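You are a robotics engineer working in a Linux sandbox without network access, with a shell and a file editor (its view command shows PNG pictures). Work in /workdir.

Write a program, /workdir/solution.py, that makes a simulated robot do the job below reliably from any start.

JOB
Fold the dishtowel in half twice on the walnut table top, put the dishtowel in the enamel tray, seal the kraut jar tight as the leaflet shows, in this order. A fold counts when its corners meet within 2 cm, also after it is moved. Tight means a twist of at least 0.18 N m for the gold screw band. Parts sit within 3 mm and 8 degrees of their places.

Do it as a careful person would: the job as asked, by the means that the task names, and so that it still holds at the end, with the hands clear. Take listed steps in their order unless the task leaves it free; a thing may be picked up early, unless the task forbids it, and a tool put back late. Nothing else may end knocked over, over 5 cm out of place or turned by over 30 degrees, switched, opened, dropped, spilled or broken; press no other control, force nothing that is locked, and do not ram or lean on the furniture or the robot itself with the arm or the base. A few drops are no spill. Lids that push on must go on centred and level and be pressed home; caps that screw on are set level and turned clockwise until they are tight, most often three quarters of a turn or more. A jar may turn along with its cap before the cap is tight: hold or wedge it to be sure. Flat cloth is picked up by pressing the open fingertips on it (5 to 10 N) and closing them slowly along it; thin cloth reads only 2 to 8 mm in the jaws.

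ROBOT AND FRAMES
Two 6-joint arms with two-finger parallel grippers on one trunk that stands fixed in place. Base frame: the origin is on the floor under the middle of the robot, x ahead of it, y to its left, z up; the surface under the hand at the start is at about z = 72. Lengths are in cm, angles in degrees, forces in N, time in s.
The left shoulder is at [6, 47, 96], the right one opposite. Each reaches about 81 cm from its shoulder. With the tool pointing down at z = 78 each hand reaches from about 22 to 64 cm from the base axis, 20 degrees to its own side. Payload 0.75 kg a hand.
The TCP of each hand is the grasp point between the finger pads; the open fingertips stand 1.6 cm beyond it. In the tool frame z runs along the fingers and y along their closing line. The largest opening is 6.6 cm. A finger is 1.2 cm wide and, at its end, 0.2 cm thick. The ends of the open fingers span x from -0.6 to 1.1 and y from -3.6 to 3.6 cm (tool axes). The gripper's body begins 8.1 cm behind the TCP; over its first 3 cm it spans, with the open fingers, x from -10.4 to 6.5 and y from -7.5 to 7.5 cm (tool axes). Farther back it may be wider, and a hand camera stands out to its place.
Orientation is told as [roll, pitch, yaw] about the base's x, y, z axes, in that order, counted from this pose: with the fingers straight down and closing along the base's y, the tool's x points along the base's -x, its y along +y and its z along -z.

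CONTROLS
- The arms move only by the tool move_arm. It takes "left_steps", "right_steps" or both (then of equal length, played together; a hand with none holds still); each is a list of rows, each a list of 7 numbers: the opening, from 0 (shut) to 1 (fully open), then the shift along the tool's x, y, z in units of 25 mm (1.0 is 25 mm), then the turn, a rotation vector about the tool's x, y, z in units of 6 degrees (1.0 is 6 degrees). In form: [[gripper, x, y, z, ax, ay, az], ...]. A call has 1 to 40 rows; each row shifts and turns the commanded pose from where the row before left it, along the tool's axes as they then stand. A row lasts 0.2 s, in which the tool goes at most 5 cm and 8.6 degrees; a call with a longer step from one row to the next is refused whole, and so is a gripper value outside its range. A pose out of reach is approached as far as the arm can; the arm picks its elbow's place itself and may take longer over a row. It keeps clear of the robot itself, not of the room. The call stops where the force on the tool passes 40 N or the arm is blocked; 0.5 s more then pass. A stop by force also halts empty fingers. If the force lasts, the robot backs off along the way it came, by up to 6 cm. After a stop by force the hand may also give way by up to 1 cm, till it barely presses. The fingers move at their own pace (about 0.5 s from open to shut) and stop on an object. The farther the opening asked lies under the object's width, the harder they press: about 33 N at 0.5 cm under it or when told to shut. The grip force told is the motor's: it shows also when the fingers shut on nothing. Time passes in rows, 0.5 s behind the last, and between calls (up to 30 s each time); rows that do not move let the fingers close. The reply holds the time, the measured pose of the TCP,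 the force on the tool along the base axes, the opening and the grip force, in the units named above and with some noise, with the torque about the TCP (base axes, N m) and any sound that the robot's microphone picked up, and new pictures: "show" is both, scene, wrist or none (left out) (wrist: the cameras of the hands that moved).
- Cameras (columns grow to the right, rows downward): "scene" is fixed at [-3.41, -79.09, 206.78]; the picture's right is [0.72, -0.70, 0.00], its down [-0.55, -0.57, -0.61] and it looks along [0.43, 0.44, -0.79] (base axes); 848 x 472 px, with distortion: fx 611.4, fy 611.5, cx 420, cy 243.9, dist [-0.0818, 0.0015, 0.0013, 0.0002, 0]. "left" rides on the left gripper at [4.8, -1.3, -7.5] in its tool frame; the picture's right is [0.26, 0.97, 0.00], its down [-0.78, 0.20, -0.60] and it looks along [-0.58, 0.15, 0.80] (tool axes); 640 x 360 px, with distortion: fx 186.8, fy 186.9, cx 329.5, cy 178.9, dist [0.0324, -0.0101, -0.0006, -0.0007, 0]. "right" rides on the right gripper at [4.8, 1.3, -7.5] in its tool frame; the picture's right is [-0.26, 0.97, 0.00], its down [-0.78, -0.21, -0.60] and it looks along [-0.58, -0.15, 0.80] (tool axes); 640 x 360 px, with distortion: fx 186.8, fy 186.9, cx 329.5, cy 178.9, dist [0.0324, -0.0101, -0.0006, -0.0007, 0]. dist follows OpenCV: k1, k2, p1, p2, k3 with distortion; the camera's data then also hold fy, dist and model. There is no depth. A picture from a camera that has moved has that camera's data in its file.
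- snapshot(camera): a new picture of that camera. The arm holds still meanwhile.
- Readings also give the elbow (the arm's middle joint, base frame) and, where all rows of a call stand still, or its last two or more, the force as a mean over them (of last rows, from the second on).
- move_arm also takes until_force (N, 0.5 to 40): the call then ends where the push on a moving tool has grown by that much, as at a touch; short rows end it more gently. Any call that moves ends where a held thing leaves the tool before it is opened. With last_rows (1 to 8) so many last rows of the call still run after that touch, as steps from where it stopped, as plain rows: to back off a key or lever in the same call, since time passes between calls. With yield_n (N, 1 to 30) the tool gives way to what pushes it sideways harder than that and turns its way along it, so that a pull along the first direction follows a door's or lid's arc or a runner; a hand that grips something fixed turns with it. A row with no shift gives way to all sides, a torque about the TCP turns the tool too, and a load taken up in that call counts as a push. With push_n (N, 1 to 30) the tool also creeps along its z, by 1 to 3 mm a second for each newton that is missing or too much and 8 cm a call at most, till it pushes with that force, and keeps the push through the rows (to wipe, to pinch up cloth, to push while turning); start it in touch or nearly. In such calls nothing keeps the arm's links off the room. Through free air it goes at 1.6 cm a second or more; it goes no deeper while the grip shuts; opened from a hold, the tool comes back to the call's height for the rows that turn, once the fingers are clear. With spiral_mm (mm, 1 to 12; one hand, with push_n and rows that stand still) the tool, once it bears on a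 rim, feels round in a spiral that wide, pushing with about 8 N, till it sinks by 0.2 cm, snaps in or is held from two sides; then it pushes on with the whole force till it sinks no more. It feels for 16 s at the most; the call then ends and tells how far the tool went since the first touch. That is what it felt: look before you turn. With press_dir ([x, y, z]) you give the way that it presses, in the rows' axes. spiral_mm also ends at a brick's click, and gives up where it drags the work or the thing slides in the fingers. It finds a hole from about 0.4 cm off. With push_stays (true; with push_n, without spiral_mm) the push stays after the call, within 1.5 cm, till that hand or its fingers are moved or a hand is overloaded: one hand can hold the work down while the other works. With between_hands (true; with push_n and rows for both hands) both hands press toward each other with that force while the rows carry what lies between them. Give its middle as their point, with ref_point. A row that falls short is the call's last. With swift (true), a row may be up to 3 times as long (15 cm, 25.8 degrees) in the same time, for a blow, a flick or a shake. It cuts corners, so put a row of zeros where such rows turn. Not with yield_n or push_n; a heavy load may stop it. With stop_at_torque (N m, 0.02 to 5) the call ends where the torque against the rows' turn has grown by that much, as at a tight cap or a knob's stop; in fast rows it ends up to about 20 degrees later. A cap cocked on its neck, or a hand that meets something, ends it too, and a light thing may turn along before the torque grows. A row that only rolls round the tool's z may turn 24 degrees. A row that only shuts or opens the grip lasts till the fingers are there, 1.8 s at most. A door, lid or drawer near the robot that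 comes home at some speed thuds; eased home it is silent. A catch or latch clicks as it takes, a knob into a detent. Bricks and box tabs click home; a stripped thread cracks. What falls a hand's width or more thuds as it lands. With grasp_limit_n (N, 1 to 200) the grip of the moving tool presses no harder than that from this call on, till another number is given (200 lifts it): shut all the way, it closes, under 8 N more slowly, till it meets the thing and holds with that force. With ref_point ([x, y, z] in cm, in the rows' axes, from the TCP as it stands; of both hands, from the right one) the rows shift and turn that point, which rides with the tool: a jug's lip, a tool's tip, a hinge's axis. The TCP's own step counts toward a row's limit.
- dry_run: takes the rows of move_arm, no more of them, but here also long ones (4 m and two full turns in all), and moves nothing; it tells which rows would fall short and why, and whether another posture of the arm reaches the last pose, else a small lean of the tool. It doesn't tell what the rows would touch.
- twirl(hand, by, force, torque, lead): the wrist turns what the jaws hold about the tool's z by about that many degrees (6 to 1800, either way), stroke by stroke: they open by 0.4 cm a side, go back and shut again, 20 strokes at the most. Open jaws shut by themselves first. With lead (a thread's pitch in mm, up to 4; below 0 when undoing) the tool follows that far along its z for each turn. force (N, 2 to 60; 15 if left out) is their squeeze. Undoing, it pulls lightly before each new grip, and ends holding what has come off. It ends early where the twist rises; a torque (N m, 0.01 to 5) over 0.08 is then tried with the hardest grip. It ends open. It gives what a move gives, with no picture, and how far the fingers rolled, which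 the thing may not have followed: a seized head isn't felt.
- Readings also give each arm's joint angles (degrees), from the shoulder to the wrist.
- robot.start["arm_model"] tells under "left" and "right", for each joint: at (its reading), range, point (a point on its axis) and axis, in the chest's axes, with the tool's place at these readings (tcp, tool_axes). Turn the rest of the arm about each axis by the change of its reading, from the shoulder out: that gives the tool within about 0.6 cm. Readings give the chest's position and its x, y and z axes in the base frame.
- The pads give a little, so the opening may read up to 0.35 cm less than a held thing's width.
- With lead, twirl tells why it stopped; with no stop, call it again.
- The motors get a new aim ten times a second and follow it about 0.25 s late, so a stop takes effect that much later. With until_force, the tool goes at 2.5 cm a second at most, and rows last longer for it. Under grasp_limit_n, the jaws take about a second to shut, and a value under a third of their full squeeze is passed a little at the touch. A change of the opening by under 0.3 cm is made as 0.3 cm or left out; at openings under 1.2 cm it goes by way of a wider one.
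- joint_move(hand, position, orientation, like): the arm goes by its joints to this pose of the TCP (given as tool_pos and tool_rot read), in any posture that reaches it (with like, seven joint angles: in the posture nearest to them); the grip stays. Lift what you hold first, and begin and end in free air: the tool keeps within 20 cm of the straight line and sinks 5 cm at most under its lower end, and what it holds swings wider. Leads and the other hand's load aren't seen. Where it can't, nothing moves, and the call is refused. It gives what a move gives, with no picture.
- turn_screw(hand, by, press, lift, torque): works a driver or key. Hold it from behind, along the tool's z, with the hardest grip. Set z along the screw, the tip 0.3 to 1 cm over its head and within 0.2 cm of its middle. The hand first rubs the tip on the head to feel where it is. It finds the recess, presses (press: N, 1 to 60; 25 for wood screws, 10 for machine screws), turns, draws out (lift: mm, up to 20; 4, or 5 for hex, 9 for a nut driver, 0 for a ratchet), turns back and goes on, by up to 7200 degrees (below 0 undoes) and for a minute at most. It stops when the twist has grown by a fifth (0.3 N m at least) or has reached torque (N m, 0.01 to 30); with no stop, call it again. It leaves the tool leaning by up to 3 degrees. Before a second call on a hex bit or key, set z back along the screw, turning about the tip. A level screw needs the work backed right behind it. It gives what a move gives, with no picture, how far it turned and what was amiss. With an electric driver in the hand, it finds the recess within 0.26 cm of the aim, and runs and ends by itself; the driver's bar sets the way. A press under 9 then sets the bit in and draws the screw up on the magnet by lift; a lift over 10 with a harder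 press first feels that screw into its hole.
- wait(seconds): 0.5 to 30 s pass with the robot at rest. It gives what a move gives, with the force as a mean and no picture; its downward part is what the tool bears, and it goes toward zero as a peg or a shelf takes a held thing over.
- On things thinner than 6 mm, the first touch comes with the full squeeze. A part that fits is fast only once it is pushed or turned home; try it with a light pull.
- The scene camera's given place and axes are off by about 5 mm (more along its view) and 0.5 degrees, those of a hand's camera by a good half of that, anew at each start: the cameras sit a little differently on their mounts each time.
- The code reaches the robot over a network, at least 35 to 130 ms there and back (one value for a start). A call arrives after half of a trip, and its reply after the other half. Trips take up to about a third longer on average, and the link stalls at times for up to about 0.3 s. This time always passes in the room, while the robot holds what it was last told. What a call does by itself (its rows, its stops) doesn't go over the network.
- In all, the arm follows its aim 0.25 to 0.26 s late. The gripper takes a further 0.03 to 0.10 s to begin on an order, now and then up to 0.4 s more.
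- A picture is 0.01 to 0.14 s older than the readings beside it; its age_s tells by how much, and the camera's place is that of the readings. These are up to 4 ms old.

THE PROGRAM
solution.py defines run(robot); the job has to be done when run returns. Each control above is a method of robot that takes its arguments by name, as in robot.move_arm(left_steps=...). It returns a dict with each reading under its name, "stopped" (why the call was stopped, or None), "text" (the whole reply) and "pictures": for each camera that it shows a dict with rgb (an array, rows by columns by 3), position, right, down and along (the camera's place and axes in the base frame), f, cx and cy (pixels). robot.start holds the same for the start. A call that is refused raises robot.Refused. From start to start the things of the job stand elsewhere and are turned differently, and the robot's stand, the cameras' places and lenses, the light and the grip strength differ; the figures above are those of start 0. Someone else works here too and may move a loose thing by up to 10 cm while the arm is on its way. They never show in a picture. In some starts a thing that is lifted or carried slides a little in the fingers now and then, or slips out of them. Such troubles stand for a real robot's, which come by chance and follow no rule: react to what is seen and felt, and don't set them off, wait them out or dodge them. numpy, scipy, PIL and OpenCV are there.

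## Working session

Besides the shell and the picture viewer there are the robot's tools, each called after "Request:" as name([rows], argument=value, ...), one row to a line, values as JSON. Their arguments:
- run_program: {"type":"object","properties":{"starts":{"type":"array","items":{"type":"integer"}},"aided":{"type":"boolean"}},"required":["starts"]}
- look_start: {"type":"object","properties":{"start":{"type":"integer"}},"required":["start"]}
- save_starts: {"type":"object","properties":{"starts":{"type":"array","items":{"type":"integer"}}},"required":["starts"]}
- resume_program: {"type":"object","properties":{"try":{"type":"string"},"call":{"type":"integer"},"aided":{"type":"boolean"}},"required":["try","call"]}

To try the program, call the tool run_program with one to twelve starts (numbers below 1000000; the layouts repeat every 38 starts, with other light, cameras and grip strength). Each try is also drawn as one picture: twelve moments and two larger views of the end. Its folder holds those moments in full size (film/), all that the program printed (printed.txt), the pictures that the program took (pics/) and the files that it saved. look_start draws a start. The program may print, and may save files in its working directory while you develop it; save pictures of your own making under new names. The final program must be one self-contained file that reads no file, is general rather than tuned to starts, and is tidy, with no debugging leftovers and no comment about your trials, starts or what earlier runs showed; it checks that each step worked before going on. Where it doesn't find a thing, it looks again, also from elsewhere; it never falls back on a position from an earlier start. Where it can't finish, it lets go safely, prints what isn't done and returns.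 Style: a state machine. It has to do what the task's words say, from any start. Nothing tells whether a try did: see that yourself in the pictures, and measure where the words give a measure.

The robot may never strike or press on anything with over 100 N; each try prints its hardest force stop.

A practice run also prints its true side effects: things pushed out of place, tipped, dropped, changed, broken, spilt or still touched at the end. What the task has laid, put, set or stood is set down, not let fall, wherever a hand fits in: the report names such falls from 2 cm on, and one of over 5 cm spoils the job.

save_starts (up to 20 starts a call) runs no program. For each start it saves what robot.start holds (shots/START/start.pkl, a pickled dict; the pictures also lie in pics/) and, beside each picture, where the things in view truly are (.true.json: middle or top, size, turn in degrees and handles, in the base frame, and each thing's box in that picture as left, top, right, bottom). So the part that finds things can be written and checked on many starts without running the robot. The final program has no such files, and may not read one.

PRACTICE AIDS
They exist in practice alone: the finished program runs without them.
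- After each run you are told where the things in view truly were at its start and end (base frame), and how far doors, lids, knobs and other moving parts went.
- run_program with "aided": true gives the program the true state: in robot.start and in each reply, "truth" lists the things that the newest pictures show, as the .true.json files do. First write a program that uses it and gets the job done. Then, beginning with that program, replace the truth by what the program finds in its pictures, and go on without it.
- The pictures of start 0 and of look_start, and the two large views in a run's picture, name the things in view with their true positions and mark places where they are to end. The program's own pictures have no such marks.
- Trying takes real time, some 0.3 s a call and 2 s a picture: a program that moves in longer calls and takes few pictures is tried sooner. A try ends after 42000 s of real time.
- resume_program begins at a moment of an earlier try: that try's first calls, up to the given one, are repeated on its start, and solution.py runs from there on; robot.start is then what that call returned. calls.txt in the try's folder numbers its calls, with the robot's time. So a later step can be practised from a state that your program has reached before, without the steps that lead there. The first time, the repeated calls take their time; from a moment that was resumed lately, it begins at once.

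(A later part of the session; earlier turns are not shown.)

```bash
cd /workdir; for k in 0 2 5 6 11 13 3 8 4 7 44 14; do echo "== $k"; grep -E "REL|closed|slid|turned|pinched|fold1" runs/029_start$k/log.txt | cut -c1-220; done
```

```text
== 0
[1 t0] ('slide', 'flip', 5, 1.3, 'loop', 'ridge') 29.5
[10 t28] fold1 [1.4 1. ] [[30.5, 16.9, 72.1], [30.5, -24.2, 72.1], [43.2, -24.4, 72.9], [43.8, 15.6, 74.3]]
[13 t36] turned [[0.0, 0.3999999999999986, 0.0], [0.0, 0.5, 0.0]]
[14 t38] slid [[-0.6000000000000014, 1.0, 0.29999999999999716], [-0.6999999999999993, 1.1999999999999993, 0.7000000000000028]]
[15 t40] closed 0.27 [[-0.3000000000000007, 1.0999999999999979, 1.7000000000000028], [-0.3999999999999986, 1.0, 1.5]] 38.00000000000001
[18 t48] dragged REL c0(+0.5,+0.2) c3(-0.5,-0.2) c2(-33.2,+2.9) c1(-30.9,+2.8) max 37.3 z [0.2, 0.1, 16.0, 16.7] top 88.8 m [32.8, -5.6] e 112 w 0.26
[20 t52] falling REL c0(+0.5,+0.2) c3(-0.5,-0.2) c2(-11.5,+0.3) c1(-8.0,-2.0) max 18.9 z [0.2, 0.1, 14.8, 13.2] top 87.1 m [32.8, -5.6] e 107 w 0.24
[21 t56] landed REL c0(+0.6,+0.2) c3(-0.6,-0.2) c2(-0.0,-0.5) c1(-0.1,-0.7) max 2.2 z [0.2, 0.1, 2.2, 1.9] top 75.9 m [32.8, -5.4] e 107 w 0.24
[22 t57] aimed REL c0(+0.6,+0.2) c3(-0.6,-0.2) c2(-0.1,+0.1) c1(-0.0,-0.7) max 1.9 z [0.2, 0.1, 1.9, 1.3] top 75.7 m [33.0, -5.5] e 107 w 0.24
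[23 t58] aimed REL c0(+0.6,+0.2) c3(-0.6,-0.2) c2(-0.2,+0.2) c1(-0.0,-0.8) max 2.1 z [0.2, 0.1, 2.1, 1.3] top 75.8 m [32.8, -5.9] e 107 w 0.24
[24 t61] released REL c0(+0.6,+0.2) c3(-0.6,-0.2) c2(+0.2,+0.3) c1(+0.3,-0.3) max 1.2 z [0.3, 0.1, 0.5, 0.4] top 75.5 m [32.8, -5.8] e 107 w 6.58
[25 t63] folded REL c0(+0.6,+0.2) c3(-0.6,-0.2) c2(+0.2,+0.3) c1(+0.3,-0.3) max 1.2 z [0.3, 0.1, 0.5, 0.4] top 75.5 m [32.8, -5.8] e 106 w 6.58
[25 t63] before loop REL c0(+0.6,+0.2) c3(-0.6,-0.2) c2(+0.2,+0.3) c1(+0.3,-0.3) max 1.2 z [0.3, 0.1, 0.5, 0.4] top 75.5 m [32.8, -5.8] e 106 w 6.58
[29 t70] scooped REL c0(+0.6,+0.2) c3(-0.6,-0.2) c2(+0.2,+0.4) c1(+0.5,-0.2) max 1.3 z [0.3, 0.1, 0.5, 0.4] top 75.4 m [32.7, -5.6] e 106 w 5.98
[31 t74] taken REL c0(+0.5,+0.2) c3(-0.5,-0.2) c2(-0.2,+0.2) c1(+0.3,-0.2) max 1.2 z [0.3, 0.1, 0.6, 0.5] top 75.4 m [32.6, -5.6] e 106 w 0.54
[32 t79] hanging REL c0(+0.4,+0.1) c3(-0.4,-0.1) c2(+1.0,-0.1) c1(+0.7,-0.6) max 1.6 z [2.5, 3.1, 3.8, 3.2] top 96.0 m [36.2, -1.5] e 90 w 0.32
[33 t84] down REL c0(+0.6,+0.3) c3(-0.6,-0.3) c2(+0.1,+0.5) c1(+0.6,-0.6) max 1.4 z [0.3, 0.1, 0.6, 0.6] top 76.4 m [34.5, -3.4] e 90 w 0.32
[34 t86] carried loop REL c0(+0.7,+0.3) c3(-0.7,-0.3) c2(-0.0,+0.6) c1(+0.6,-0.6) max 1.5 z [0.3, 0.1, 0.6, 0.6] top 75.2 m [34.5, -3.3] e 90 w 6.6
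[34 t86] before ridge REL c0(+0.7,+0.3) c3(-0.7,-0.3) c2(-0.0,+0.6) c1(+0.6,-0.6) max 1.5 z [0.3, 0.1, 0.6, 0.6] top 75.2 m [34.5, -3.3] e 89 w 6.6
[40 t98] taken REL c0(+0.7,+0.3) c3(-0.7,-0.3) c2(+0.9,-2.1) c1(+0.8,-2.1) max 2.5 z [0.3, 0.1, 0.5, 0.4] top 75.9 m [35.0, -3.2] e 89 w 0.9
[41 t106] hanging REL c0(+0.8,+0.2) c3(-0.8,-0.2) c2(-13.0,-2.6) c1(-12.6,+1.5) max 20.9 z [0.7, 0.5, 16.2, 3.2] top 94.5 m [58.8, -39.8] e 156 w 0.23
[42 t110] down REL c0(+0.8,+0.2) c3(-0.8,-0.2) c2(+4.5,+3.2) c1(-8.4,+5.7) max 13.1 z [0.5, 0.5, 0.5, 0.5] top 77.5 m [57.9, -39.4] e 156 w 0.23
[43 t113] spread REL c0(+0.8,+0.2) c3(-0.8,-0.2) c2(+4.5,+7.4) c1(-8.5,+5.4) max 13.1 z [0.5, 0.5, 0.5, 0.6] top 76.8 m [57.6, -40.0] e 156 w 5.43
[44 t115] carried ridge REL c0(+0.8,+0.2) c3(-0.8,-0.2) c2(+4.1,+7.5) c1(-8.6,+5.4) max 12.9 z [0.5, 0.5, 0.5, 0.6] top 76.8 m [57.5, -40.0] e 156 w 5.43
[45 t117] end REL c0(+0.8,+0.2) c3(-0.8,-0.2) c2(+4.1,+7.5) c1(-8.6,+5.4) max 12.9 z [0.5, 0.5, 0.5, 0.6] top 76.8 m [57.5, -40.0] e 156 w 6.6
== 2
[1 t0] ('slide', 'z', 5, 1.3, 'ridge', 'cross') 24.5
[10 t28] fold1 [1.9 0.9] [[28.4, 8.7, 72.1], [28.6, -32.0, 72.1], [41.5, -32.6, 73.9], [41.7, 7.5, 74.6]]
[13 t37] turned [[-1.8000000000000007, 1.5999999999999979, 0.0], [-2.0, 1.6999999999999993, 0.0]]
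[14 t39] slid [[-7.100000000000001, 5.399999999999999, -0.5], [-7.400000000000002, 5.399999999999999, -0.5999999999999943]]
[15 t41] closed 0.27 [[-7.0, 5.099999999999998, -0.7000000000000028], [-7.400000000000002, 5.199999999999999, -0.7999999999999972]] 38.00000000000001
[18 t54] hanging REL c0(-0.1,+1.0) c3(+0.1,-1.0) c2(+0.3,+8.9) c1(-1.1,+9.3) max 34.9 z [0.1, 0.9, 34.0, 34.0] top 115.4 m [43.1, -28.6] e -80 w 0.24
[19 t59] half laid REL c0(+0.3,+1.4) c3(-0.3,-1.4) c2(-17.9,+10.7) c1(-19.2,+10.8) max 26.1 z [0.1, 0.1, 13.6, 13.3] top 95.0 m [32.5, -24.6] e -80 w 0.24
[20 t63] falling REL c0(-0.5,+1.3) c3(+0.5,-1.3) c2(-8.0,-6.3) c1(-9.0,-5.4) max 12.0 z [0.1, 0.1, 5.3, 5.2] top 88.6 m [32.5, -24.6] e -48 w 0.24
[21 t66] landed REL c0(-0.6,+1.3) c3(+0.6,-1.3) c2(-5.8,-7.5) c1(-6.5,-5.6) max 10.3 z [0.1, 0.1, 0.4, 0.3] top 77.4 m [32.2, -24.8] e -48 w 0.27
[22 t68] aimed REL c0(-0.9,+1.1) c3(+0.9,-1.1) c2(-4.1,-8.6) c1(-4.9,-6.6) max 10.2 z [0.1, 0.4, 0.5, 0.3] top 77.3 m [30.4, -26.4] e -48 w 0.27
[23 t70] aimed REL c0(-1.0,+1.0) c3(+1.0,-1.0) c2(-2.6,-8.9) c1(-3.8,-7.2) max 10.0 z [0.1, 0.4, 0.5, 0.3] top 77.3 m [26.9, -29.7] e -48 w 0.27
[24 t73] released REL c0(-1.2,+1.3) c3(+1.2,-1.3) c2(-2.1,-8.7) c1(-3.3,-6.4) max 10.1 z [0.1, 0.1, 0.8, 0.3] top 76.6 m [26.6, -29.6] e -48 w 6.57
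[25 t75] folded REL c0(-0.4,+1.7) c3(+0.4,-1.7) c2(-6.2,-6.5) c1(-6.1,-3.9) max 10.1 z [0.1, 0.1, 0.8, 0.3] top 76.6 m [26.6, -29.6] e -78 w 6.57
[25 t75] before ridge REL c0(-0.4,+1.7) c3(+0.4,-1.7) c2(-6.2,-6.5) c1(-6.1,-3.9) max 10.1 z [0.1, 0.1, 0.8, 0.3] top 76.6 m [26.6, -29.6] e -78 w 6.57
[32 t88] taken REL c0(-0.0,+1.1) c3(+0.0,-1.1) c2(-5.8,-7.5) c1(-2.9,-4.0) max 10.3 z [0.1, 0.2, 0.4, 0.4] top 77.6 m [27.4, -28.9] e -78 w 0.51
[33 t93] hanging REL c0(+0.0,-0.4) c3(-0.1,+0.4) c2(-4.6,-1.0) c1(-3.2,+2.7) max 10.5 z [7.2, 10.6, 16.6, 13.6] top 96.3 m [38.4, -10.4] e -90 w 0.51
[34 t98] down REL c0(-1.8,-0.0) c3(+1.8,+0.1) c2(+3.8,+2.7) c1(+5.0,+6.6) max 9.5 z [0.1, 0.1, 0.8, 0.1] top 77.8 m [40.2, -17.6] e -90 w 0.51
[35 t100] spread REL c0(-1.7,-0.4) c3(+1.7,+0.3) c2(+5.3,+6.7) c1(+6.3,+11.4) max 14.3 z [0.1, 0.1, 0.1, 0.1] top 77.1 m [40.6, -17.6] e -90 w 5.4
[36 t102] carried ridge REL c0(-1.7,-0.4) c3(+1.7,+0.3) c2(+5.4,+6.7) c1(+5.9,+12.2) max 14.7 z [0.1, 0.1, 0.3, 0.1] top 76.9 m [40.6, -17.6] e -90 w 5.37
[36 t102] before cross REL c0(-1.2,-1.4) c3(+1.2,+1.4) c2(+0.2,+8.6) c1(-2.8,+13.2) max 14.7 z [0.1, 0.1, 0.3, 0.1] top 76.9 m [40.6, -17.6] e -52 w 5.37
[42 t113] taken REL c0(-1.1,-1.5) c3(+1.1,+1.5) c2(-0.7,+8.5) c1(-4.9,+12.8) max 14.8 z [0.1, 0.1, 0.5, 0.1] top 77.3 m [40.5, -17.6] e -52 w 0.87
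[43 t121] hanging REL c0(-4.9,+3.8) c3(+4.9,-3.8) c2(+1.4,+2.6) c1(+2.8,+19.6) max 23.6 z [0.1, 1.3, 0.6, 2.9] top 89.6 m [32.2, -35.3] e 16 w 0.24
[44 t125] down REL c0(-1.7,+5.9) c3(+1.7,-5.9) c2(+0.8,+2.2) c1(+10.2,+19.6) max 26.9 z [0.3, 1.1, 1.8, 1.4] top 76.8 m [34.2, -39.6] e 16 w 0.24
[45 t128] spread REL c0(-1.9,+6.1) c3(+1.9,-6.1) c2(+0.9,+1.9) c1(+9.7,+19.0) max 26.3 z [1.5, 1.1, 1.3, 1.4] top 76.1 m [34.2, -40.2] e 16 w 5.4
[46 t130] carried cross REL c0(-1.9,+6.1) c3(+1.9,-6.1) c2(+0.9,+1.9) c1(+9.7,+19.1) max 26.4 z [1.4, 1.1, 1.2, 1.3] top 76.6 m [34.2, -40.2] e 16 w 5.34
[47 t134] end REL c0(-1.9,+6.1) c3(+1.9,-6.1) c2(+0.9,+1.9) c1(+9.7,+19.1) max 26.4 z [1.4, 1.1, 1.2, 1.3] top 76.6 m [34.2, -40.2] e 16 w 6.54
== 5
[1 t0] ('slide', 'flip', 7.5, 1.5, 'ridge', 'loop') 24.5
[9 t27] fold1 [1.9 1.2] [[28.6, 17.6, 72.1], [29.5, -23.4, 72.1], [42.0, -23.6, 73.0], [42.1, 16.3, 74.5]]
[12 t35] turned [[-0.7999999999999972, 0.7999999999999972, 0.0], [-1.0, 0.7999999999999972, 0.0]]
[13 t37] slid [[-3.799999999999997, 2.8999999999999986, 0.0], [-4.199999999999999, 2.799999999999997, 0.0]]
[14 t39] closed 0.26 [[-5.199999999999999, 2.6999999999999993, 0.0], [-5.5, 2.6999999999999993, 0.0]] 37.999999999999986
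[17 t47] dragged REL c0(+0.9,+0.1) c3(-0.9,-0.1) c2(-37.7,-1.8) c1(-37.0,-1.1) max 39.1 z [0.1, 0.1, 5.4, 5.3] top 90.4 m [35.2, -2.7] e 112 w 0.22
[19 t52] falling REL c0(+0.8,+0.5) c3(-0.8,-0.5) c2(-7.2,-2.1) c1(-6.0,-3.2) max 10.6 z [0.1, 0.1, 6.7, 6.0] top 89.6 m [35.1, -3.7] e 96 w 0.22
[20 t56] landed REL c0(+0.8,+0.5) c3(-0.8,-0.5) c2(-2.7,-6.6) c1(-4.5,-10.8) max 12.5 z [0.1, 0.1, 0.3, 0.3] top 77.1 m [35.0, -3.7] e 96 w 0.24
[21 t57] aimed REL c0(+0.7,+0.6) c3(-0.7,-0.6) c2(-1.2,-6.8) c1(-2.2,-11.3) max 12.3 z [0.1, 0.1, 0.3, 0.3] top 76.8 m [32.4, -5.6] e 96 w 0.24
[22 t59] aimed REL c0(+0.4,+0.8) c3(-0.4,-0.8) c2(+1.2,-6.6) c1(+1.6,-11.1) max 11.9 z [0.1, 0.1, 0.3, 0.3] top 76.9 m [28.0, -10.4] e 96 w 0.24
[23 t62] released REL c0(+0.4,+0.9) c3(-0.4,-0.9) c2(+1.1,-6.6) c1(+1.6,-11.1) max 12.0 z [0.1, 0.1, 0.3, 0.3] top 76.5 m [28.1, -10.5] e 96 w 6.6
[24 t65] folded REL c0(+0.9,+0.4) c3(-0.9,-0.4) c2(-3.5,-5.7) c1(-6.2,-9.4) max 12.0 z [0.1, 0.1, 0.3, 0.3] top 76.5 m [28.1, -10.5] e 137 w 6.6
[24 t65] before ridge REL c0(+0.9,+0.4) c3(-0.9,-0.4) c2(-3.5,-5.7) c1(-6.2,-9.4) max 12.0 z [0.1, 0.1, 0.3, 0.3] top 76.5 m [28.1, -10.5] e 137 w 6.6
[30 t77] taken REL c0(+0.8,+0.4) c3(-0.8,-0.4) c2(-3.3,-5.3) c1(-6.8,-8.6) max 11.8 z [0.1, 0.1, 0.4, 0.8] top 76.8 m [28.8, -8.8] e 137 w 0.44
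[31 t83] hanging REL c0(+1.9,+0.5) c3(-1.9,-0.5) c2(-1.4,+5.8) c1(-5.4,+3.0) max 12.2 z [9.3, 9.5, 12.1, 18.7] top 95.4 m [41.6, -17.4] e 90 w 0.42
[32 t87] down REL c0(+1.4,-0.1) c3(-1.4,+0.1) c2(+2.4,+4.5) c1(+1.8,+2.4) max 5.8 z [0.1, 0.1, 0.1, 1.3] top 78.0 m [40.0, -7.6] e 90 w 0.42
[33 t90] spread REL c0(+1.3,+0.4) c3(-1.3,-0.4) c2(+1.8,+6.2) c1(+0.7,+4.0) max 7.3 z [0.1, 0.3, 0.1, 0.3] top 77.7 m [36.8, -7.4] e 90 w 5.36
[34 t92] carried ridge REL c0(+1.3,+0.4) c3(-1.3,-0.4) c2(+1.9,+6.2) c1(+0.6,+3.9) max 7.3 z [0.1, 0.3, 0.1, 1.6] top 77.5 m [36.6, -7.4] e 90 w 5.4
[34 t92] before loop REL c0(+0.6,+1.2) c3(-0.6,-1.2) c2(-3.4,+5.6) c1(-2.5,+3.0) max 7.3 z [0.1, 0.3, 0.1, 1.6] top 77.5 m [36.6, -7.4] e 42 w 5.4
    carry(rig,carries[0],np.array([max(38,E+12)+3*(acq!='slide'),max(wall+14,-16),0]),Y); carry(rig,carries[1],t,ax); top_view(rig,h,t,24); rel('end')
== 6
[1 t0] ('slide', 'z', 7.5, 1.5, 'cross', 'ridge') 24.5
[10 t29] fold1 [4.3 1.2] [[28.5, 12.8, 72.1], [28.4, -28.2, 72.1], [41.2, -28.6, 72.3], [42.1, 11.2, 74.4]]
[13 t38] turned [[-1.5, 1.5, 0.0], [-1.5999999999999979, 1.5, 0.0]]
[14 t39] slid [[-5.699999999999999, 4.800000000000001, 0.0], [-6.0, 4.699999999999999, 0.0]]
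[15 t41] closed 0.42 [[-5.899999999999999, 4.200000000000003, -0.10000000000000853], [-6.199999999999999, 4.199999999999999, -0.09999999999999432]] 37.99999999999999
[18 t54] hanging REL c0(+2.1,+0.9) c3(-2.1,-0.9) c2(-3.1,+16.5) c1(-9.5,+11.4) max 35.2 z [1.5, 4.0, 32.6, 31.7] top 115.5 m [49.7, -27.0] e -80 w 0.25
[19 t60] half laid REL c0(+2.8,+2.0) c3(-2.8,-2.0) c2(-15.8,+16.3) c1(-27.2,+8.0) max 32.7 z [0.1, 0.1, 13.4, 11.8] top 95.4 m [30.0, -22.0] e -80 w 0.25
[20 t64] falling REL c0(+0.5,+3.4) c3(-0.5,-3.4) c2(-6.6,-8.4) c1(-18.4,-8.8) max 23.2 z [0.1, 0.1, 4.6, 5.7] top 89.8 m [30.0, -21.8] e -36 w 0.25
[21 t68] landed REL c0(+0.4,+3.4) c3(-0.4,-3.4) c2(-3.8,-7.1) c1(-11.8,-8.1) max 17.2 z [0.1, 0.1, 0.9, 3.6] top 76.8 m [30.0, -22.0] e -36 w 0.25
[22 t70] aimed REL c0(+0.1,+3.5) c3(-0.1,-3.5) c2(-2.8,-7.3) c1(-10.6,-9.4) max 17.1 z [0.1, 0.1, 1.0, 3.6] top 76.8 m [29.2, -24.0] e -36 w 0.25
[23 t72] aimed REL c0(-0.2,+3.5) c3(+0.2,-3.5) c2(-2.2,-7.4) c1(-9.8,-10.0) max 16.9 z [0.1, 0.1, 1.1, 3.5] top 76.8 m [27.7, -28.6] e -36 w 0.25
[24 t75] released REL c0(-0.2,+3.5) c3(+0.2,-3.5) c2(-2.2,-7.5) c1(-10.7,-10.4) max 17.6 z [0.1, 0.1, 1.1, 2.7] top 76.0 m [27.7, -28.7] e -36 w 6.6
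[25 t77] folded REL c0(+2.1,+2.8) c3(-2.1,-2.8) c2(-6.6,-4.3) c1(-14.9,-0.9) max 17.6 z [0.1, 0.1, 1.1, 2.7] top 76.0 m [27.7, -28.7] e -76 w 6.6
[25 t77] before cross REL c0(+2.1,+2.8) c3(-2.1,-2.8) c2(-6.6,-4.3) c1(-14.9,-0.9) max 17.6 z [0.1, 0.1, 1.1, 2.7] top 76.0 m [27.7, -28.7] e -76 w 6.6
[31 t87] taken REL c0(+2.2,+2.6) c3(-2.2,-2.6) c2(-6.6,-4.1) c1(-12.1,-0.5) max 15.2 z [0.1, 0.1, 0.8, 4.0] top 76.8 m [28.3, -28.5] e -76 w 0.6
[32 t92] hanging REL c0(+0.3,+2.2) c3(-0.3,-2.2) c2(-5.5,+0.6) c1(-7.2,+0.8) max 20.0 z [0.1, 2.3, 9.6, 18.6] top 91.9 m [31.8, -12.2] e -90 w 0.57
[33 t96] down REL c0(-1.0,+3.8) c3(+1.0,-3.8) c2(+5.9,+4.0) c1(+2.4,+1.5) max 9.2 z [0.1, 1.0, 2.0, 5.7] top 78.0 m [32.8, -12.8] e -90 w 0.57
[34 t99] spread REL c0(-1.6,+3.9) c3(+1.6,-3.9) c2(+7.5,+4.0) c1(+5.5,+3.5) max 9.9 z [0.1, 0.5, 0.1, 2.4] top 77.1 m [32.8, -12.5] e -90 w 5.17
[35 t101] carried cross REL c0(-1.6,+3.9) c3(+1.6,-3.9) c2(+7.5,+4.0) c1(+5.6,+3.5) max 9.9 z [0.1, 0.7, 0.1, 2.3] top 77.5 m [32.8, -12.5] e -90 w 5.45
[35 t101] before ridge REL c0(-0.6,+4.1) c3(+0.6,-4.1) c2(+8.3,+2.1) c1(+6.3,+2.0) max 9.9 z [0.1, 0.7, 0.1, 2.3] top 77.5 m [32.8, -12.5] e -104 w 5.45
[42 t114] taken REL c0(-0.2,+4.1) c3(+0.2,-4.1) c2(+8.0,+3.6) c1(+4.7,+2.3) max 11.0 z [0.1, 0.7, 0.1, 1.2] top 78.4 m [34.3, -13.4] e -104 w 0.78
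[43 t121] hanging REL c0(-3.6,+2.7) c3(+3.6,-2.7) c2(+8.2,-2.2) c1(+7.4,+1.7) max 15.0 z [12.4, 19.3, 5.7, 5.4] top 96.9 m [57.4, -38.4] e -170 w 0.47
[44 t126] down REL c0(-6.1,+2.9) c3(+6.1,-2.9) c2(-1.0,-2.3) c1(-2.5,+2.1) max 13.6 z [1.1, 1.1, 0.5, 0.5] top 79.5 m [44.8, -41.2] e -170 w 0.5
[45 t128] spread REL c0(-6.5,+2.2) c3(+6.5,-2.2) c2(+0.1,-1.7) c1(-1.5,+2.8) max 13.8 z [0.5, 0.7, 0.5, 1.1] top 77.6 m [45.3, -40.8] e -170 w 5.42
[46 t130] carried ridge REL c0(-6.6,+2.4) c3(+6.6,-2.4) c2(+0.3,-1.8) c1(-1.4,+2.7) max 14.0 z [0.5, 1.0, 0.5, 1.1] top 78.4 m [45.2, -40.6] e -170 w 5.42
[47 t132] end REL c0(-6.6,+2.4) c3(+6.6,-2.4) c2(+0.3,-1.8) c1(-1.4,+2.7) max 14.0 z [0.5, 1.0, 0.5, 1.1] top 78.4 m [45.2, -40.6] e -170 w 6.6
== 11
[1 t0] ('slide', 'z', 3.5, 1.3, 'D', 'ridge') 19.5
[9 t27] fold1 [1.8 0.9] [[28.0, -27.6, 72.1], [40.6, -28.4, 72.7], [42.1, 11.6, 74.7], [28.6, 13.2, 72.1]]
[12 t35] turned [[-0.6000000000000014, 0.8000000000000007, 0.0], [-0.6000000000000014, 0.8000000000000007, 0.0]]
[13 t37] slid [[-1.8000000000000007, 1.6999999999999993, 0.5999999999999943], [-2.1000000000000014, 1.9000000000000021, 0.7000000000000028]]
[14 t39] closed 0.26 [[-1.3000000000000007, 1.3000000000000007, 1.5999999999999943], [-1.1000000000000014, 1.3000000000000007, 1.2000000000000028]] 37.99999999999999
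[17 t51] hanging REL c0(-0.3,+1.3) c3(+0.3,-1.3) c2(-2.7,-0.3) c1(-2.9,-0.4) max 39.9 z [1.5, 1.8, 41.2, 41.3] top 113.5 m [31.2, -32.0] e -80 w 0.24
[18 t56] half laid REL c0(-0.7,+1.7) c3(+0.7,-1.7) c2(-20.3,-0.4) c1(-20.5,-0.4) max 29.8 z [0.1, 0.1, 20.8, 20.9] top 93.1 m [30.6, -24.3] e -80 w 0.24
[19 t59] falling REL c0(-0.6,+1.7) c3(+0.6,-1.7) c2(-10.1,+0.3) c1(-10.3,+0.4) max 18.2 z [0.1, 0.1, 14.2, 14.5] top 86.6 m [30.6, -24.2] e -82 w 0.24
[20 t62] landed REL c0(-0.6,+1.7) c3(+0.6,-1.7) c2(-0.1,-0.1) c1(-0.7,+0.4) max 3.6 z [0.1, 0.1, 2.0, 2.7] top 75.8 m [30.6, -24.5] e -82 w 0.24
[21 t63] aimed REL c0(-0.6,+1.7) c3(+0.6,-1.7) c2(+0.3,-0.7) c1(-0.6,+0.1) max 3.6 z [0.1, 0.1, 1.7, 2.6] top 75.7 m [30.8, -24.2] e -82 w 0.24
[22 t64] aimed REL c0(-0.5,+1.7) c3(+0.5,-1.7) c2(+0.2,-0.7) c1(-0.7,+0.2) max 3.5 z [0.1, 0.1, 1.7, 2.6] top 75.7 m [30.8, -23.6] e -82 w 0.24
[23 t67] released REL c0(-0.6,+1.7) c3(+0.6,-1.7) c2(+0.8,-0.2) c1(+0.3,+0.2) max 3.7 z [0.1, 0.1, 0.1, 0.5] top 75.7 m [30.5, -23.8] e -82 w 6.6
< truncated lines 116-161 >
...-98 w 0.18
[21 t67] aimed REL c0(+4.7,-0.8) c3(-4.7,+0.8) c2(-0.7,-5.3) c1(-9.2,-6.3) max 15.1 z [0.1, 0.1, 0.2, 2.4] top 77.0 m [51.6, -15.8] e -98 w 0.18
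[22 t70] released REL c0(+4.1,-1.0) c3(-4.1,+1.0) c2(-0.0,-4.9) c1(-8.3,-6.3) max 13.7 z [0.1, 0.1, 0.4, 2.4] top 77.3 m [51.4, -17.4] e -98 w 6.58
[23 t74] folded REL c0(+3.7,-1.9) c3(-3.7,+1.9) c2(-1.2,-4.8) c1(-9.6,-4.1) max 13.7 z [0.1, 0.1, 0.4, 2.4] top 77.3 m [51.4, -17.4] e -84 w 6.58
[23 t74] before side REL c0(+3.7,-1.9) c3(-3.7,+1.9) c2(-1.2,-4.8) c1(-9.6,-4.1) max 13.7 z [0.1, 0.1, 0.4, 2.4] top 77.3 m [51.4, -17.4] e -84 w 6.58
[26 t80] scooped REL c0(+3.7,-1.9) c3(-3.7,+1.9) c2(-1.2,-4.9) c1(-9.7,-4.0) max 13.7 z [0.1, 0.1, 0.4, 2.3] top 77.5 m [51.4, -17.4] e -84 w 5.97
[28 t84] taken REL c0(+3.8,-1.3) c3(-3.8,+1.3) c2(-1.6,-4.3) c1(-10.8,-6.5) max 15.7 z [0.1, 0.1, 0.5, 2.7] top 76.6 m [51.0, -17.4] e -84 w 0.45
[29 t88] hanging REL c0(+5.0,-0.2) c3(-5.0,+0.2) c2(+0.4,-1.2) c1(-6.7,+0.6) max 13.2 z [0.1, 0.1, 0.3, 6.1] top 89.8 m [49.7, -15.7] e -90 w 0.19
[30 t92] down REL c0(+5.2,-0.5) c3(-5.2,+0.6) c2(+2.7,-1.0) c1(-3.7,-5.5) max 11.2 z [0.1, 0.1, 0.1, 4.6] top 77.2 m [49.0, -15.2] e -90 w 0.19
[31 t94] carried side REL c0(+5.0,-0.6) c3(-5.0,+0.5) c2(+2.5,-1.1) c1(-4.0,-4.5) max 10.5 z [0.1, 0.1, 0.1, 3.5] top 77.7 m [49.2, -15.4] e -90 w 6.59
[31 t94] before plough REL c0(+4.9,-1.4) c3(-4.9,+1.4) c2(+2.3,-1.5) c1(-4.7,-3.7) max 10.5 z [0.1, 0.1, 0.1, 3.5] top 77.7 m [49.2, -15.4] e -81 w 6.59
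[38 t110] taken REL c0(+4.9,-1.5) c3(-4.9,+1.5) c2(+2.3,-1.4) c1(-4.4,-4.0) max 10.3 z [0.1, 0.1, 0.1, 3.4] top 77.0 m [49.0, -15.4] e -81 w 0.0
[39 t116] hanging REL c0(-0.1,-5.1) c3(+0.1,+5.1) c2(-0.8,-2.6) c1(-4.9,+3.5) max 10.4 z [0.1, 0.1, 0.1, 3.3] top 78.8 m [49.0, -15.4] e -6 w 0.0
[40 t118] end REL c0(-0.1,-5.1) c3(+0.1,+5.1) c2(-0.8,-2.6) c1(-4.9,+3.5) max 10.4 z [0.1, 0.1, 0.1, 3.3] top 78.8 m [49.0, -15.4] e -6 w 6.59
== 8
[11 t25] fold1 [2.8 0.7] [[38.0, -3.1, 73.0], [41.2, -42.8, 77.0], [54.2, -40.0, 72.5], [50.3, -1.0, 72.1]]
[17 t41] closed 0.97 [[50.1, -2.2, 72.1], [52.9, -40.0, 72.5], [53.0, -40.8, 73.0], [50.8, -4.3, 72.2]]
[18 t44] dragged REL c0(+1.1,-0.0) c3(-1.1,+0.0) c2(-29.2,-7.1) c1(-27.7,-7.2) max 33.4 z [0.1, 0.2, 12.4, 11.5] top 88.2 m [50.6, -7.5] e 112 w 0.36
[20 t48] falling REL c0(+1.1,-0.2) c3(-1.1,+0.2) c2(-14.7,-0.4) c1(-15.1,-0.9) max 19.6 z [0.1, 0.2, 11.4, 11.1] top 86.5 m [50.4, -7.4] e 101 w 0.36
[21 t51] landed REL c0(+0.8,-0.1) c3(-0.8,+0.1) c2(-6.2,-0.1) c1(-6.4,-0.3) max 7.2 z [0.1, 0.2, 1.3, 1.0] top 75.9 m [50.3, -7.0] e 101 w 0.42
[22 t53] aimed REL c0(+0.7,-0.1) c3(-0.7,+0.1) c2(-6.6,-0.8) c1(-6.6,-1.3) max 7.7 z [0.1, 0.2, 2.6, 2.3] top 75.9 m [50.6, -4.3] e 101 w 0.46
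[23 t55] aimed REL c0(+0.6,-0.2) c3(-0.6,+0.2) c2(-8.4,-0.4) c1(-8.2,-0.7) max 9.4 z [0.1, 0.2, 2.8, 2.6] top 77.1 m [49.7, 3.9] e 101 w 0.41
[24 t58] released REL c0(+0.7,-0.2) c3(-0.7,+0.2) c2(-5.2,+0.7) c1(-5.9,+0.4) max 7.1 z [0.1, 0.2, 3.1, 2.9] top 75.7 m [49.8, 3.8] e 101 w 6.56
[25 t62] folded REL c0(+0.7,-0.2) c3(-0.7,+0.2) c2(-5.3,+0.3) c1(-5.9,-0.1) max 7.1 z [0.1, 0.2, 3.1, 2.9] top 75.7 m [49.8, 3.8] e 105 w 6.56
[25 t62] before side REL c0(+0.7,-0.2) c3(-0.7,+0.2) c2(-5.3,+0.3) c1(-5.9,-0.1) max 7.1 z [0.1, 0.2, 3.1, 2.9] top 75.7 m [49.8, 3.8] e 105 w 6.56
[30 t70] scooped REL c0(+0.7,-0.2) c3(-0.7,+0.2) c2(-5.3,+0.3) c1(-5.9,-0.2) max 7.1 z [0.1, 0.2, 3.1, 2.9] top 75.7 m [49.8, 3.8] e 105 w 5.98
[32 t73] taken REL c0(+0.7,-0.2) c3(-0.7,+0.2) c2(-3.9,-0.3) c1(-5.1,-1.4) max 7.1 z [0.1, 0.2, 3.6, 4.0] top 76.0 m [49.6, 3.7] e 105 w 0.53
[33 t78] hanging REL c0(-0.1,-2.3) c3(+0.1,+2.4) c2(+1.5,+1.7) c1(-0.4,+6.8) max 9.2 z [0.8, 1.7, 0.1, 1.4] top 89.7 m [46.6, -10.0] e 90 w 0.29
[34 t82] down REL c0(+0.6,-2.6) c3(-0.6,+2.6) c2(+2.9,+3.4) c1(+0.5,+5.9) max 8.5 z [0.1, 0.1, 0.1, 0.4] top 76.4 m [44.3, -8.6] e 90 w 0.31
[35 t84] carried side REL c0(+0.6,-2.5) c3(-0.5,+2.5) c2(+3.1,+3.2) c1(+0.8,+6.0) max 8.5 z [0.1, 0.1, 0.1, 0.3] top 76.3 m [44.2, -8.6] e 90 w 6.6
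[35 t84] before D REL c0(+0.4,-2.6) c3(-0.4,+2.6) c2(+3.2,+3.1) c1(+1.1,+5.9) max 8.5 z [0.1, 0.1, 0.1, 0.3] top 76.3 m [44.2, -8.6] e 87 w 6.6
[41 t94] taken REL c0(+0.4,-2.4) c3(-0.4,+2.4) c2(+3.6,+3.0) c1(+1.7,+5.1) max 7.7 z [0.1, 0.1, 0.1, 0.2] top 75.8 m [44.2, -8.4] e 87 w 0.36
[42 t102] hanging REL c0(-1.2,-2.4) c3(+1.2,+2.4) c2(+3.3,+0.2) c1(+2.2,+5.2) max 8.3 z [3.3, 2.8, 2.3, 2.6] top 89.8 m [60.9, -54.4] e 6 w 0.32
[43 t106] down REL c0(+1.6,-1.5) c3(-1.6,+1.5) c2(+1.7,+2.1) c1(-0.7,+2.5) max 4.9 z [0.5, 1.3, 0.5, 2.2] top 78.4 m [65.1, -54.0] e 6 w 0.34
[44 t109] carried D REL c0(+1.4,-1.8) c3(-1.4,+1.8) c2(+2.0,+1.5) c1(-1.0,+2.3) max 4.8 z [0.5, 0.6, 0.5, 0.8] top 77.5 m [66.3, -54.2] e 6 w 6.6
[45 t111] end REL c0(+1.4,-1.8) c3(-1.4,+1.8) c2(+2.0,+1.5) c1(-1.0,+2.3) max 4.8 z [0.5, 0.6, 0.5, 0.8] top 77.5 m [66.3, -54.2] e 6 w 6.6
== 4
[10 t28] fold1 [1.3 1.3] [[35.0, 16.9, 72.6], [34.1, -23.1, 74.4], [48.0, -23.3, 72.2], [47.6, 18.0, 72.1]]
[19 t46] pinched 0.95 [[47.2, 15.5, 72.1], [47.4, -21.5, 72.1], [47.9, -19.1, 72.7], [47.5, 14.2, 72.2]]
[20 t53] hanging REL c0(-4.8,-0.8) c3(+4.8,+0.8) c2(-2.1,+1.6) c1(+5.6,-8.4) max 29.8 z [0.1, 1.3, 29.7, 15.8] top 108.0 m [44.8, -21.8] e -80 w 0.95
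[21 t58] half laid REL c0(-1.1,-4.9) c3(+1.1,+4.9) c2(-23.2,+2.9) c1(-15.4,-13.0) max 26.3 z [0.1, 0.2, 9.9, 0.2] top 88.0 m [47.8, -17.6] e -80 w 0.93
[22 t61] falling REL c0(+0.4,-5.0) c3(-0.4,+5.0) c2(-17.5,-2.6) c1(-10.7,-17.3) max 24.6 z [0.1, 0.2, 5.5, 0.1] top 83.2 m [47.8, -17.6] e -97 w 0.95
[23 t64] landed REL c0(+0.5,-5.0) c3(-0.5,+5.0) c2(-8.3,+0.8) c1(-10.2,-17.3) max 24.4 z [0.1, 0.2, 2.4, 0.1] top 76.2 m [47.8, -17.5] e -97 w 0.97
[25 t68] spread REL c0(+0.4,-5.7) c3(-0.4,+5.7) c2(-6.4,+1.2) c1(-9.3,-17.6) max 24.9 z [0.1, 0.2, 0.2, 0.1] top 75.8 m [47.7, -17.6] e -97 w 5.42
[27 t72] folded REL c0(-1.1,-5.6) c3(+1.1,+5.6) c2(-5.9,+2.8) c1(-13.2,-14.7) max 24.8 z [0.1, 0.2, 0.2, 0.1] top 75.8 m [47.6, -17.6] e -82 w 6.59
[27 t72] before side REL c0(-1.1,-5.6) c3(+1.1,+5.6) c2(-5.9,+2.8) c1(-13.2,-14.7) max 24.8 z [0.1, 0.2, 0.2, 0.1] top 75.8 m [47.6, -17.6] e -82 w 6.59
    carry(rig,carries[0],np.array([max(38,E+12)+3*(acq!='slide'),max(wall+14,-16),0]),Y); carry(rig,carries[1],t,ax); top_view(rig,h,t,24); rel('end')
== 7
[10 t28] fold1 [1.3 1.1] [[33.8, -20.5, 74.3], [47.7, -20.7, 72.3], [47.8, 20.4, 72.1], [35.1, 19.6, 72.6]]
[21 t49] pinched 0.97 [[47.3, 18.1, 72.1], [46.9, -19.1, 72.1], [47.6, -16.8, 73.3], [47.4, 16.7, 72.2]]
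[22 t56] hanging REL c0(-4.3,-1.1) c3(+4.3,+1.1) c2(-2.9,+1.3) c1(+5.3,-8.0) max 30.1 z [0.1, 1.6, 30.1, 16.0] top 108.2 m [44.4, -18.2] e -80 w 0.97
[23 t61] half laid REL c0(-1.2,-6.0) c3(+1.2,+6.0) c2(-23.0,+2.9) c1(-16.4,-10.3) max 26.5 z [0.1, 0.1, 10.4, 0.2] top 88.4 m [47.4, -13.4] e -80 w 0.94
[24 t63] falling REL c0(+0.9,-6.1) c3(-0.9,+6.1) c2(-18.4,-3.0) c1(-12.0,-15.1) max 23.9 z [0.1, 0.1, 7.2, 0.1] top 84.2 m [47.4, -13.4] e -99 w 0.94
[25 t66] landed REL c0(+0.9,-6.1) c3(-0.9,+6.1) c2(-12.0,-1.9) c1(-12.1,-15.2) max 24.1 z [0.1, 0.1, 1.9, 0.1] top 77.5 m [47.5, -13.4] e -99 w 0.97
[27 t70] spread REL c0(+1.4,-6.7) c3(-1.4,+6.7) c2(-11.3,-2.5) c1(-11.4,-15.8) max 24.6 z [0.1, 0.1, 2.7, 0.1] top 77.4 m [48.0, -13.2] e -99 w 5.38
[29 t75] folded REL c0(+0.7,-6.8) c3(-0.7,+6.8) c2(-11.7,-1.1) c1(-13.4,-14.3) max 24.6 z [0.1, 0.1, 2.4, 0.1] top 76.8 m [48.0, -13.4] e -91 w 6.55
[29 t75] before plough REL c0(+0.7,-6.8) c3(-0.7,+6.8) c2(-11.7,-1.1) c1(-13.4,-14.3) max 24.6 z [0.1, 0.1, 2.4, 0.1] top 76.8 m [48.0, -13.4] e -91 w 6.55
[36 t86] taken REL c0(+1.1,-6.9) c3(-1.1,+6.9) c2(-11.6,-1.9) c1(-13.0,-14.1) max 24.1 z [0.1, 0.1, 2.1, 0.1] top 76.4 m [48.0, -13.2] e -91 w 0.2
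[37 t91] hanging REL c0(+1.0,-7.0) c3(-1.0,+7.0) c2(-10.0,-0.7) c1(-0.1,-0.8) max 14.1 z [0.1, 0.1, 1.1, 6.9] top 85.8 m [48.0, -13.3] e -90 w 0.16
[38 t95] down REL c0(+1.0,-7.0) c3(-1.0,+7.0) c2(-10.0,-0.8) c1(-1.8,-4.8) max 14.2 z [0.1, 0.1, 1.1, 0.4] top 78.5 m [48.0, -13.4] e -90 w 0.16
[39 t98] carried plough REL c0(+1.4,-7.2) c3(-1.4,+7.2) c2(-10.4,-0.7) c1(-2.3,-4.8) max 14.7 z [0.1, 0.1, 1.1, 0.4] top 78.3 m [47.8, -13.8] e -90 w 6.59
[39 t98] before side REL c0(+6.8,-2.7) c3(-6.8,+2.7) c2(-5.1,-9.1) c1(+2.8,-4.5) max 14.7 z [0.1, 0.1, 1.1, 0.4] top 78.3 m [47.8, -13.8] e -147 w 6.59
    carry(rig,carries[0],np.array([max(38,E+12)+3*(acq!='slide'),max(wall+14,-16),0]),Y); carry(rig,carries[1],t,ax); top_view(rig,h,t,24); rel('end')
== 44
[10 t28] fold1 [1.7 0.9] [[35.0, 11.7, 72.5], [34.3, -28.4, 74.6], [47.8, -28.2, 72.3], [47.8, 12.7, 72.1]]
[19 t46] pinched 0.88 [[47.7, 10.7, 72.1], [47.6, -25.6, 72.1], [47.8, -25.7, 72.3], [48.0, 9.0, 72.3]]
[20 t52] hanging REL c0(-5.1,-1.7) c3(+5.1,+1.7) c2(+3.4,+2.8) c1(+8.3,-9.0) max 31.8 z [0.1, 1.9, 30.4, 14.0] top 107.4 m [46.7, -22.9] e -80 w 0.88
[21 t57] half laid REL c0(-2.3,-2.2) c3(+2.3,+2.2) c2(-19.3,+5.4) c1(-11.5,-13.5) max 24.0 z [0.1, 0.1, 10.1, 0.1] top 86.9 m [46.7, -20.5] e -80 w 0.86
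[22 t60] falling REL c0(-1.7,-2.7) c3(+1.7,+2.7) c2(-13.7,+0.2) c1(-7.8,-16.0) max 21.0 z [0.1, 0.1, 5.4, 0.1] top 82.2 m [46.7, -20.5] e -94 w 0.88
[23 t62] landed REL c0(-1.6,-2.7) c3(+1.6,+2.7) c2(-8.0,+0.4) c1(-7.8,-16.4) max 21.2 z [0.1, 0.1, 1.0, 0.1] top 75.8 m [46.7, -20.5] e -94 w 0.88
[25 t66] spread REL c0(-1.5,-3.3) c3(+1.5,+3.3) c2(-7.9,+1.6) c1(-8.8,-15.0) max 21.0 z [0.1, 0.2, 1.5, 0.1] top 76.2 m [45.2, -22.1] e -94 w 5.39
[27 t71] folded REL c0(+2.3,-2.7) c3(-2.3,+2.7) c2(-4.7,-6.0) c1(+9.8,-14.4) max 21.0 z [0.1, 0.2, 1.5, 0.1] top 76.0 m [45.2, -22.1] e -159 w 6.58
[27 t71] before D REL c0(+2.3,-2.7) c3(-2.3,+2.7) c2(-4.7,-6.0) c1(+9.8,-14.4) max 21.0 z [0.1, 0.2, 1.5, 0.1] top 76.0 m [45.2, -22.1] e -159 w 6.58
[33 t80] taken REL c0(+3.2,-2.2) c3(-3.2,+2.2) c2(-5.2,-6.2) c1(+10.4,-12.4) max 19.9 z [0.1, 0.2, 1.5, 0.1] top 76.2 m [46.2, -21.5] e -159 w 0.5
[34 t86] hanging REL c0(+1.2,-4.4) c3(-1.2,+4.4) c2(+3.6,+5.9) c1(+7.7,+0.3) max 12.5 z [0.1, 0.1, 2.4, 7.9] top 91.8 m [47.1, -20.0] e -90 w 0.46
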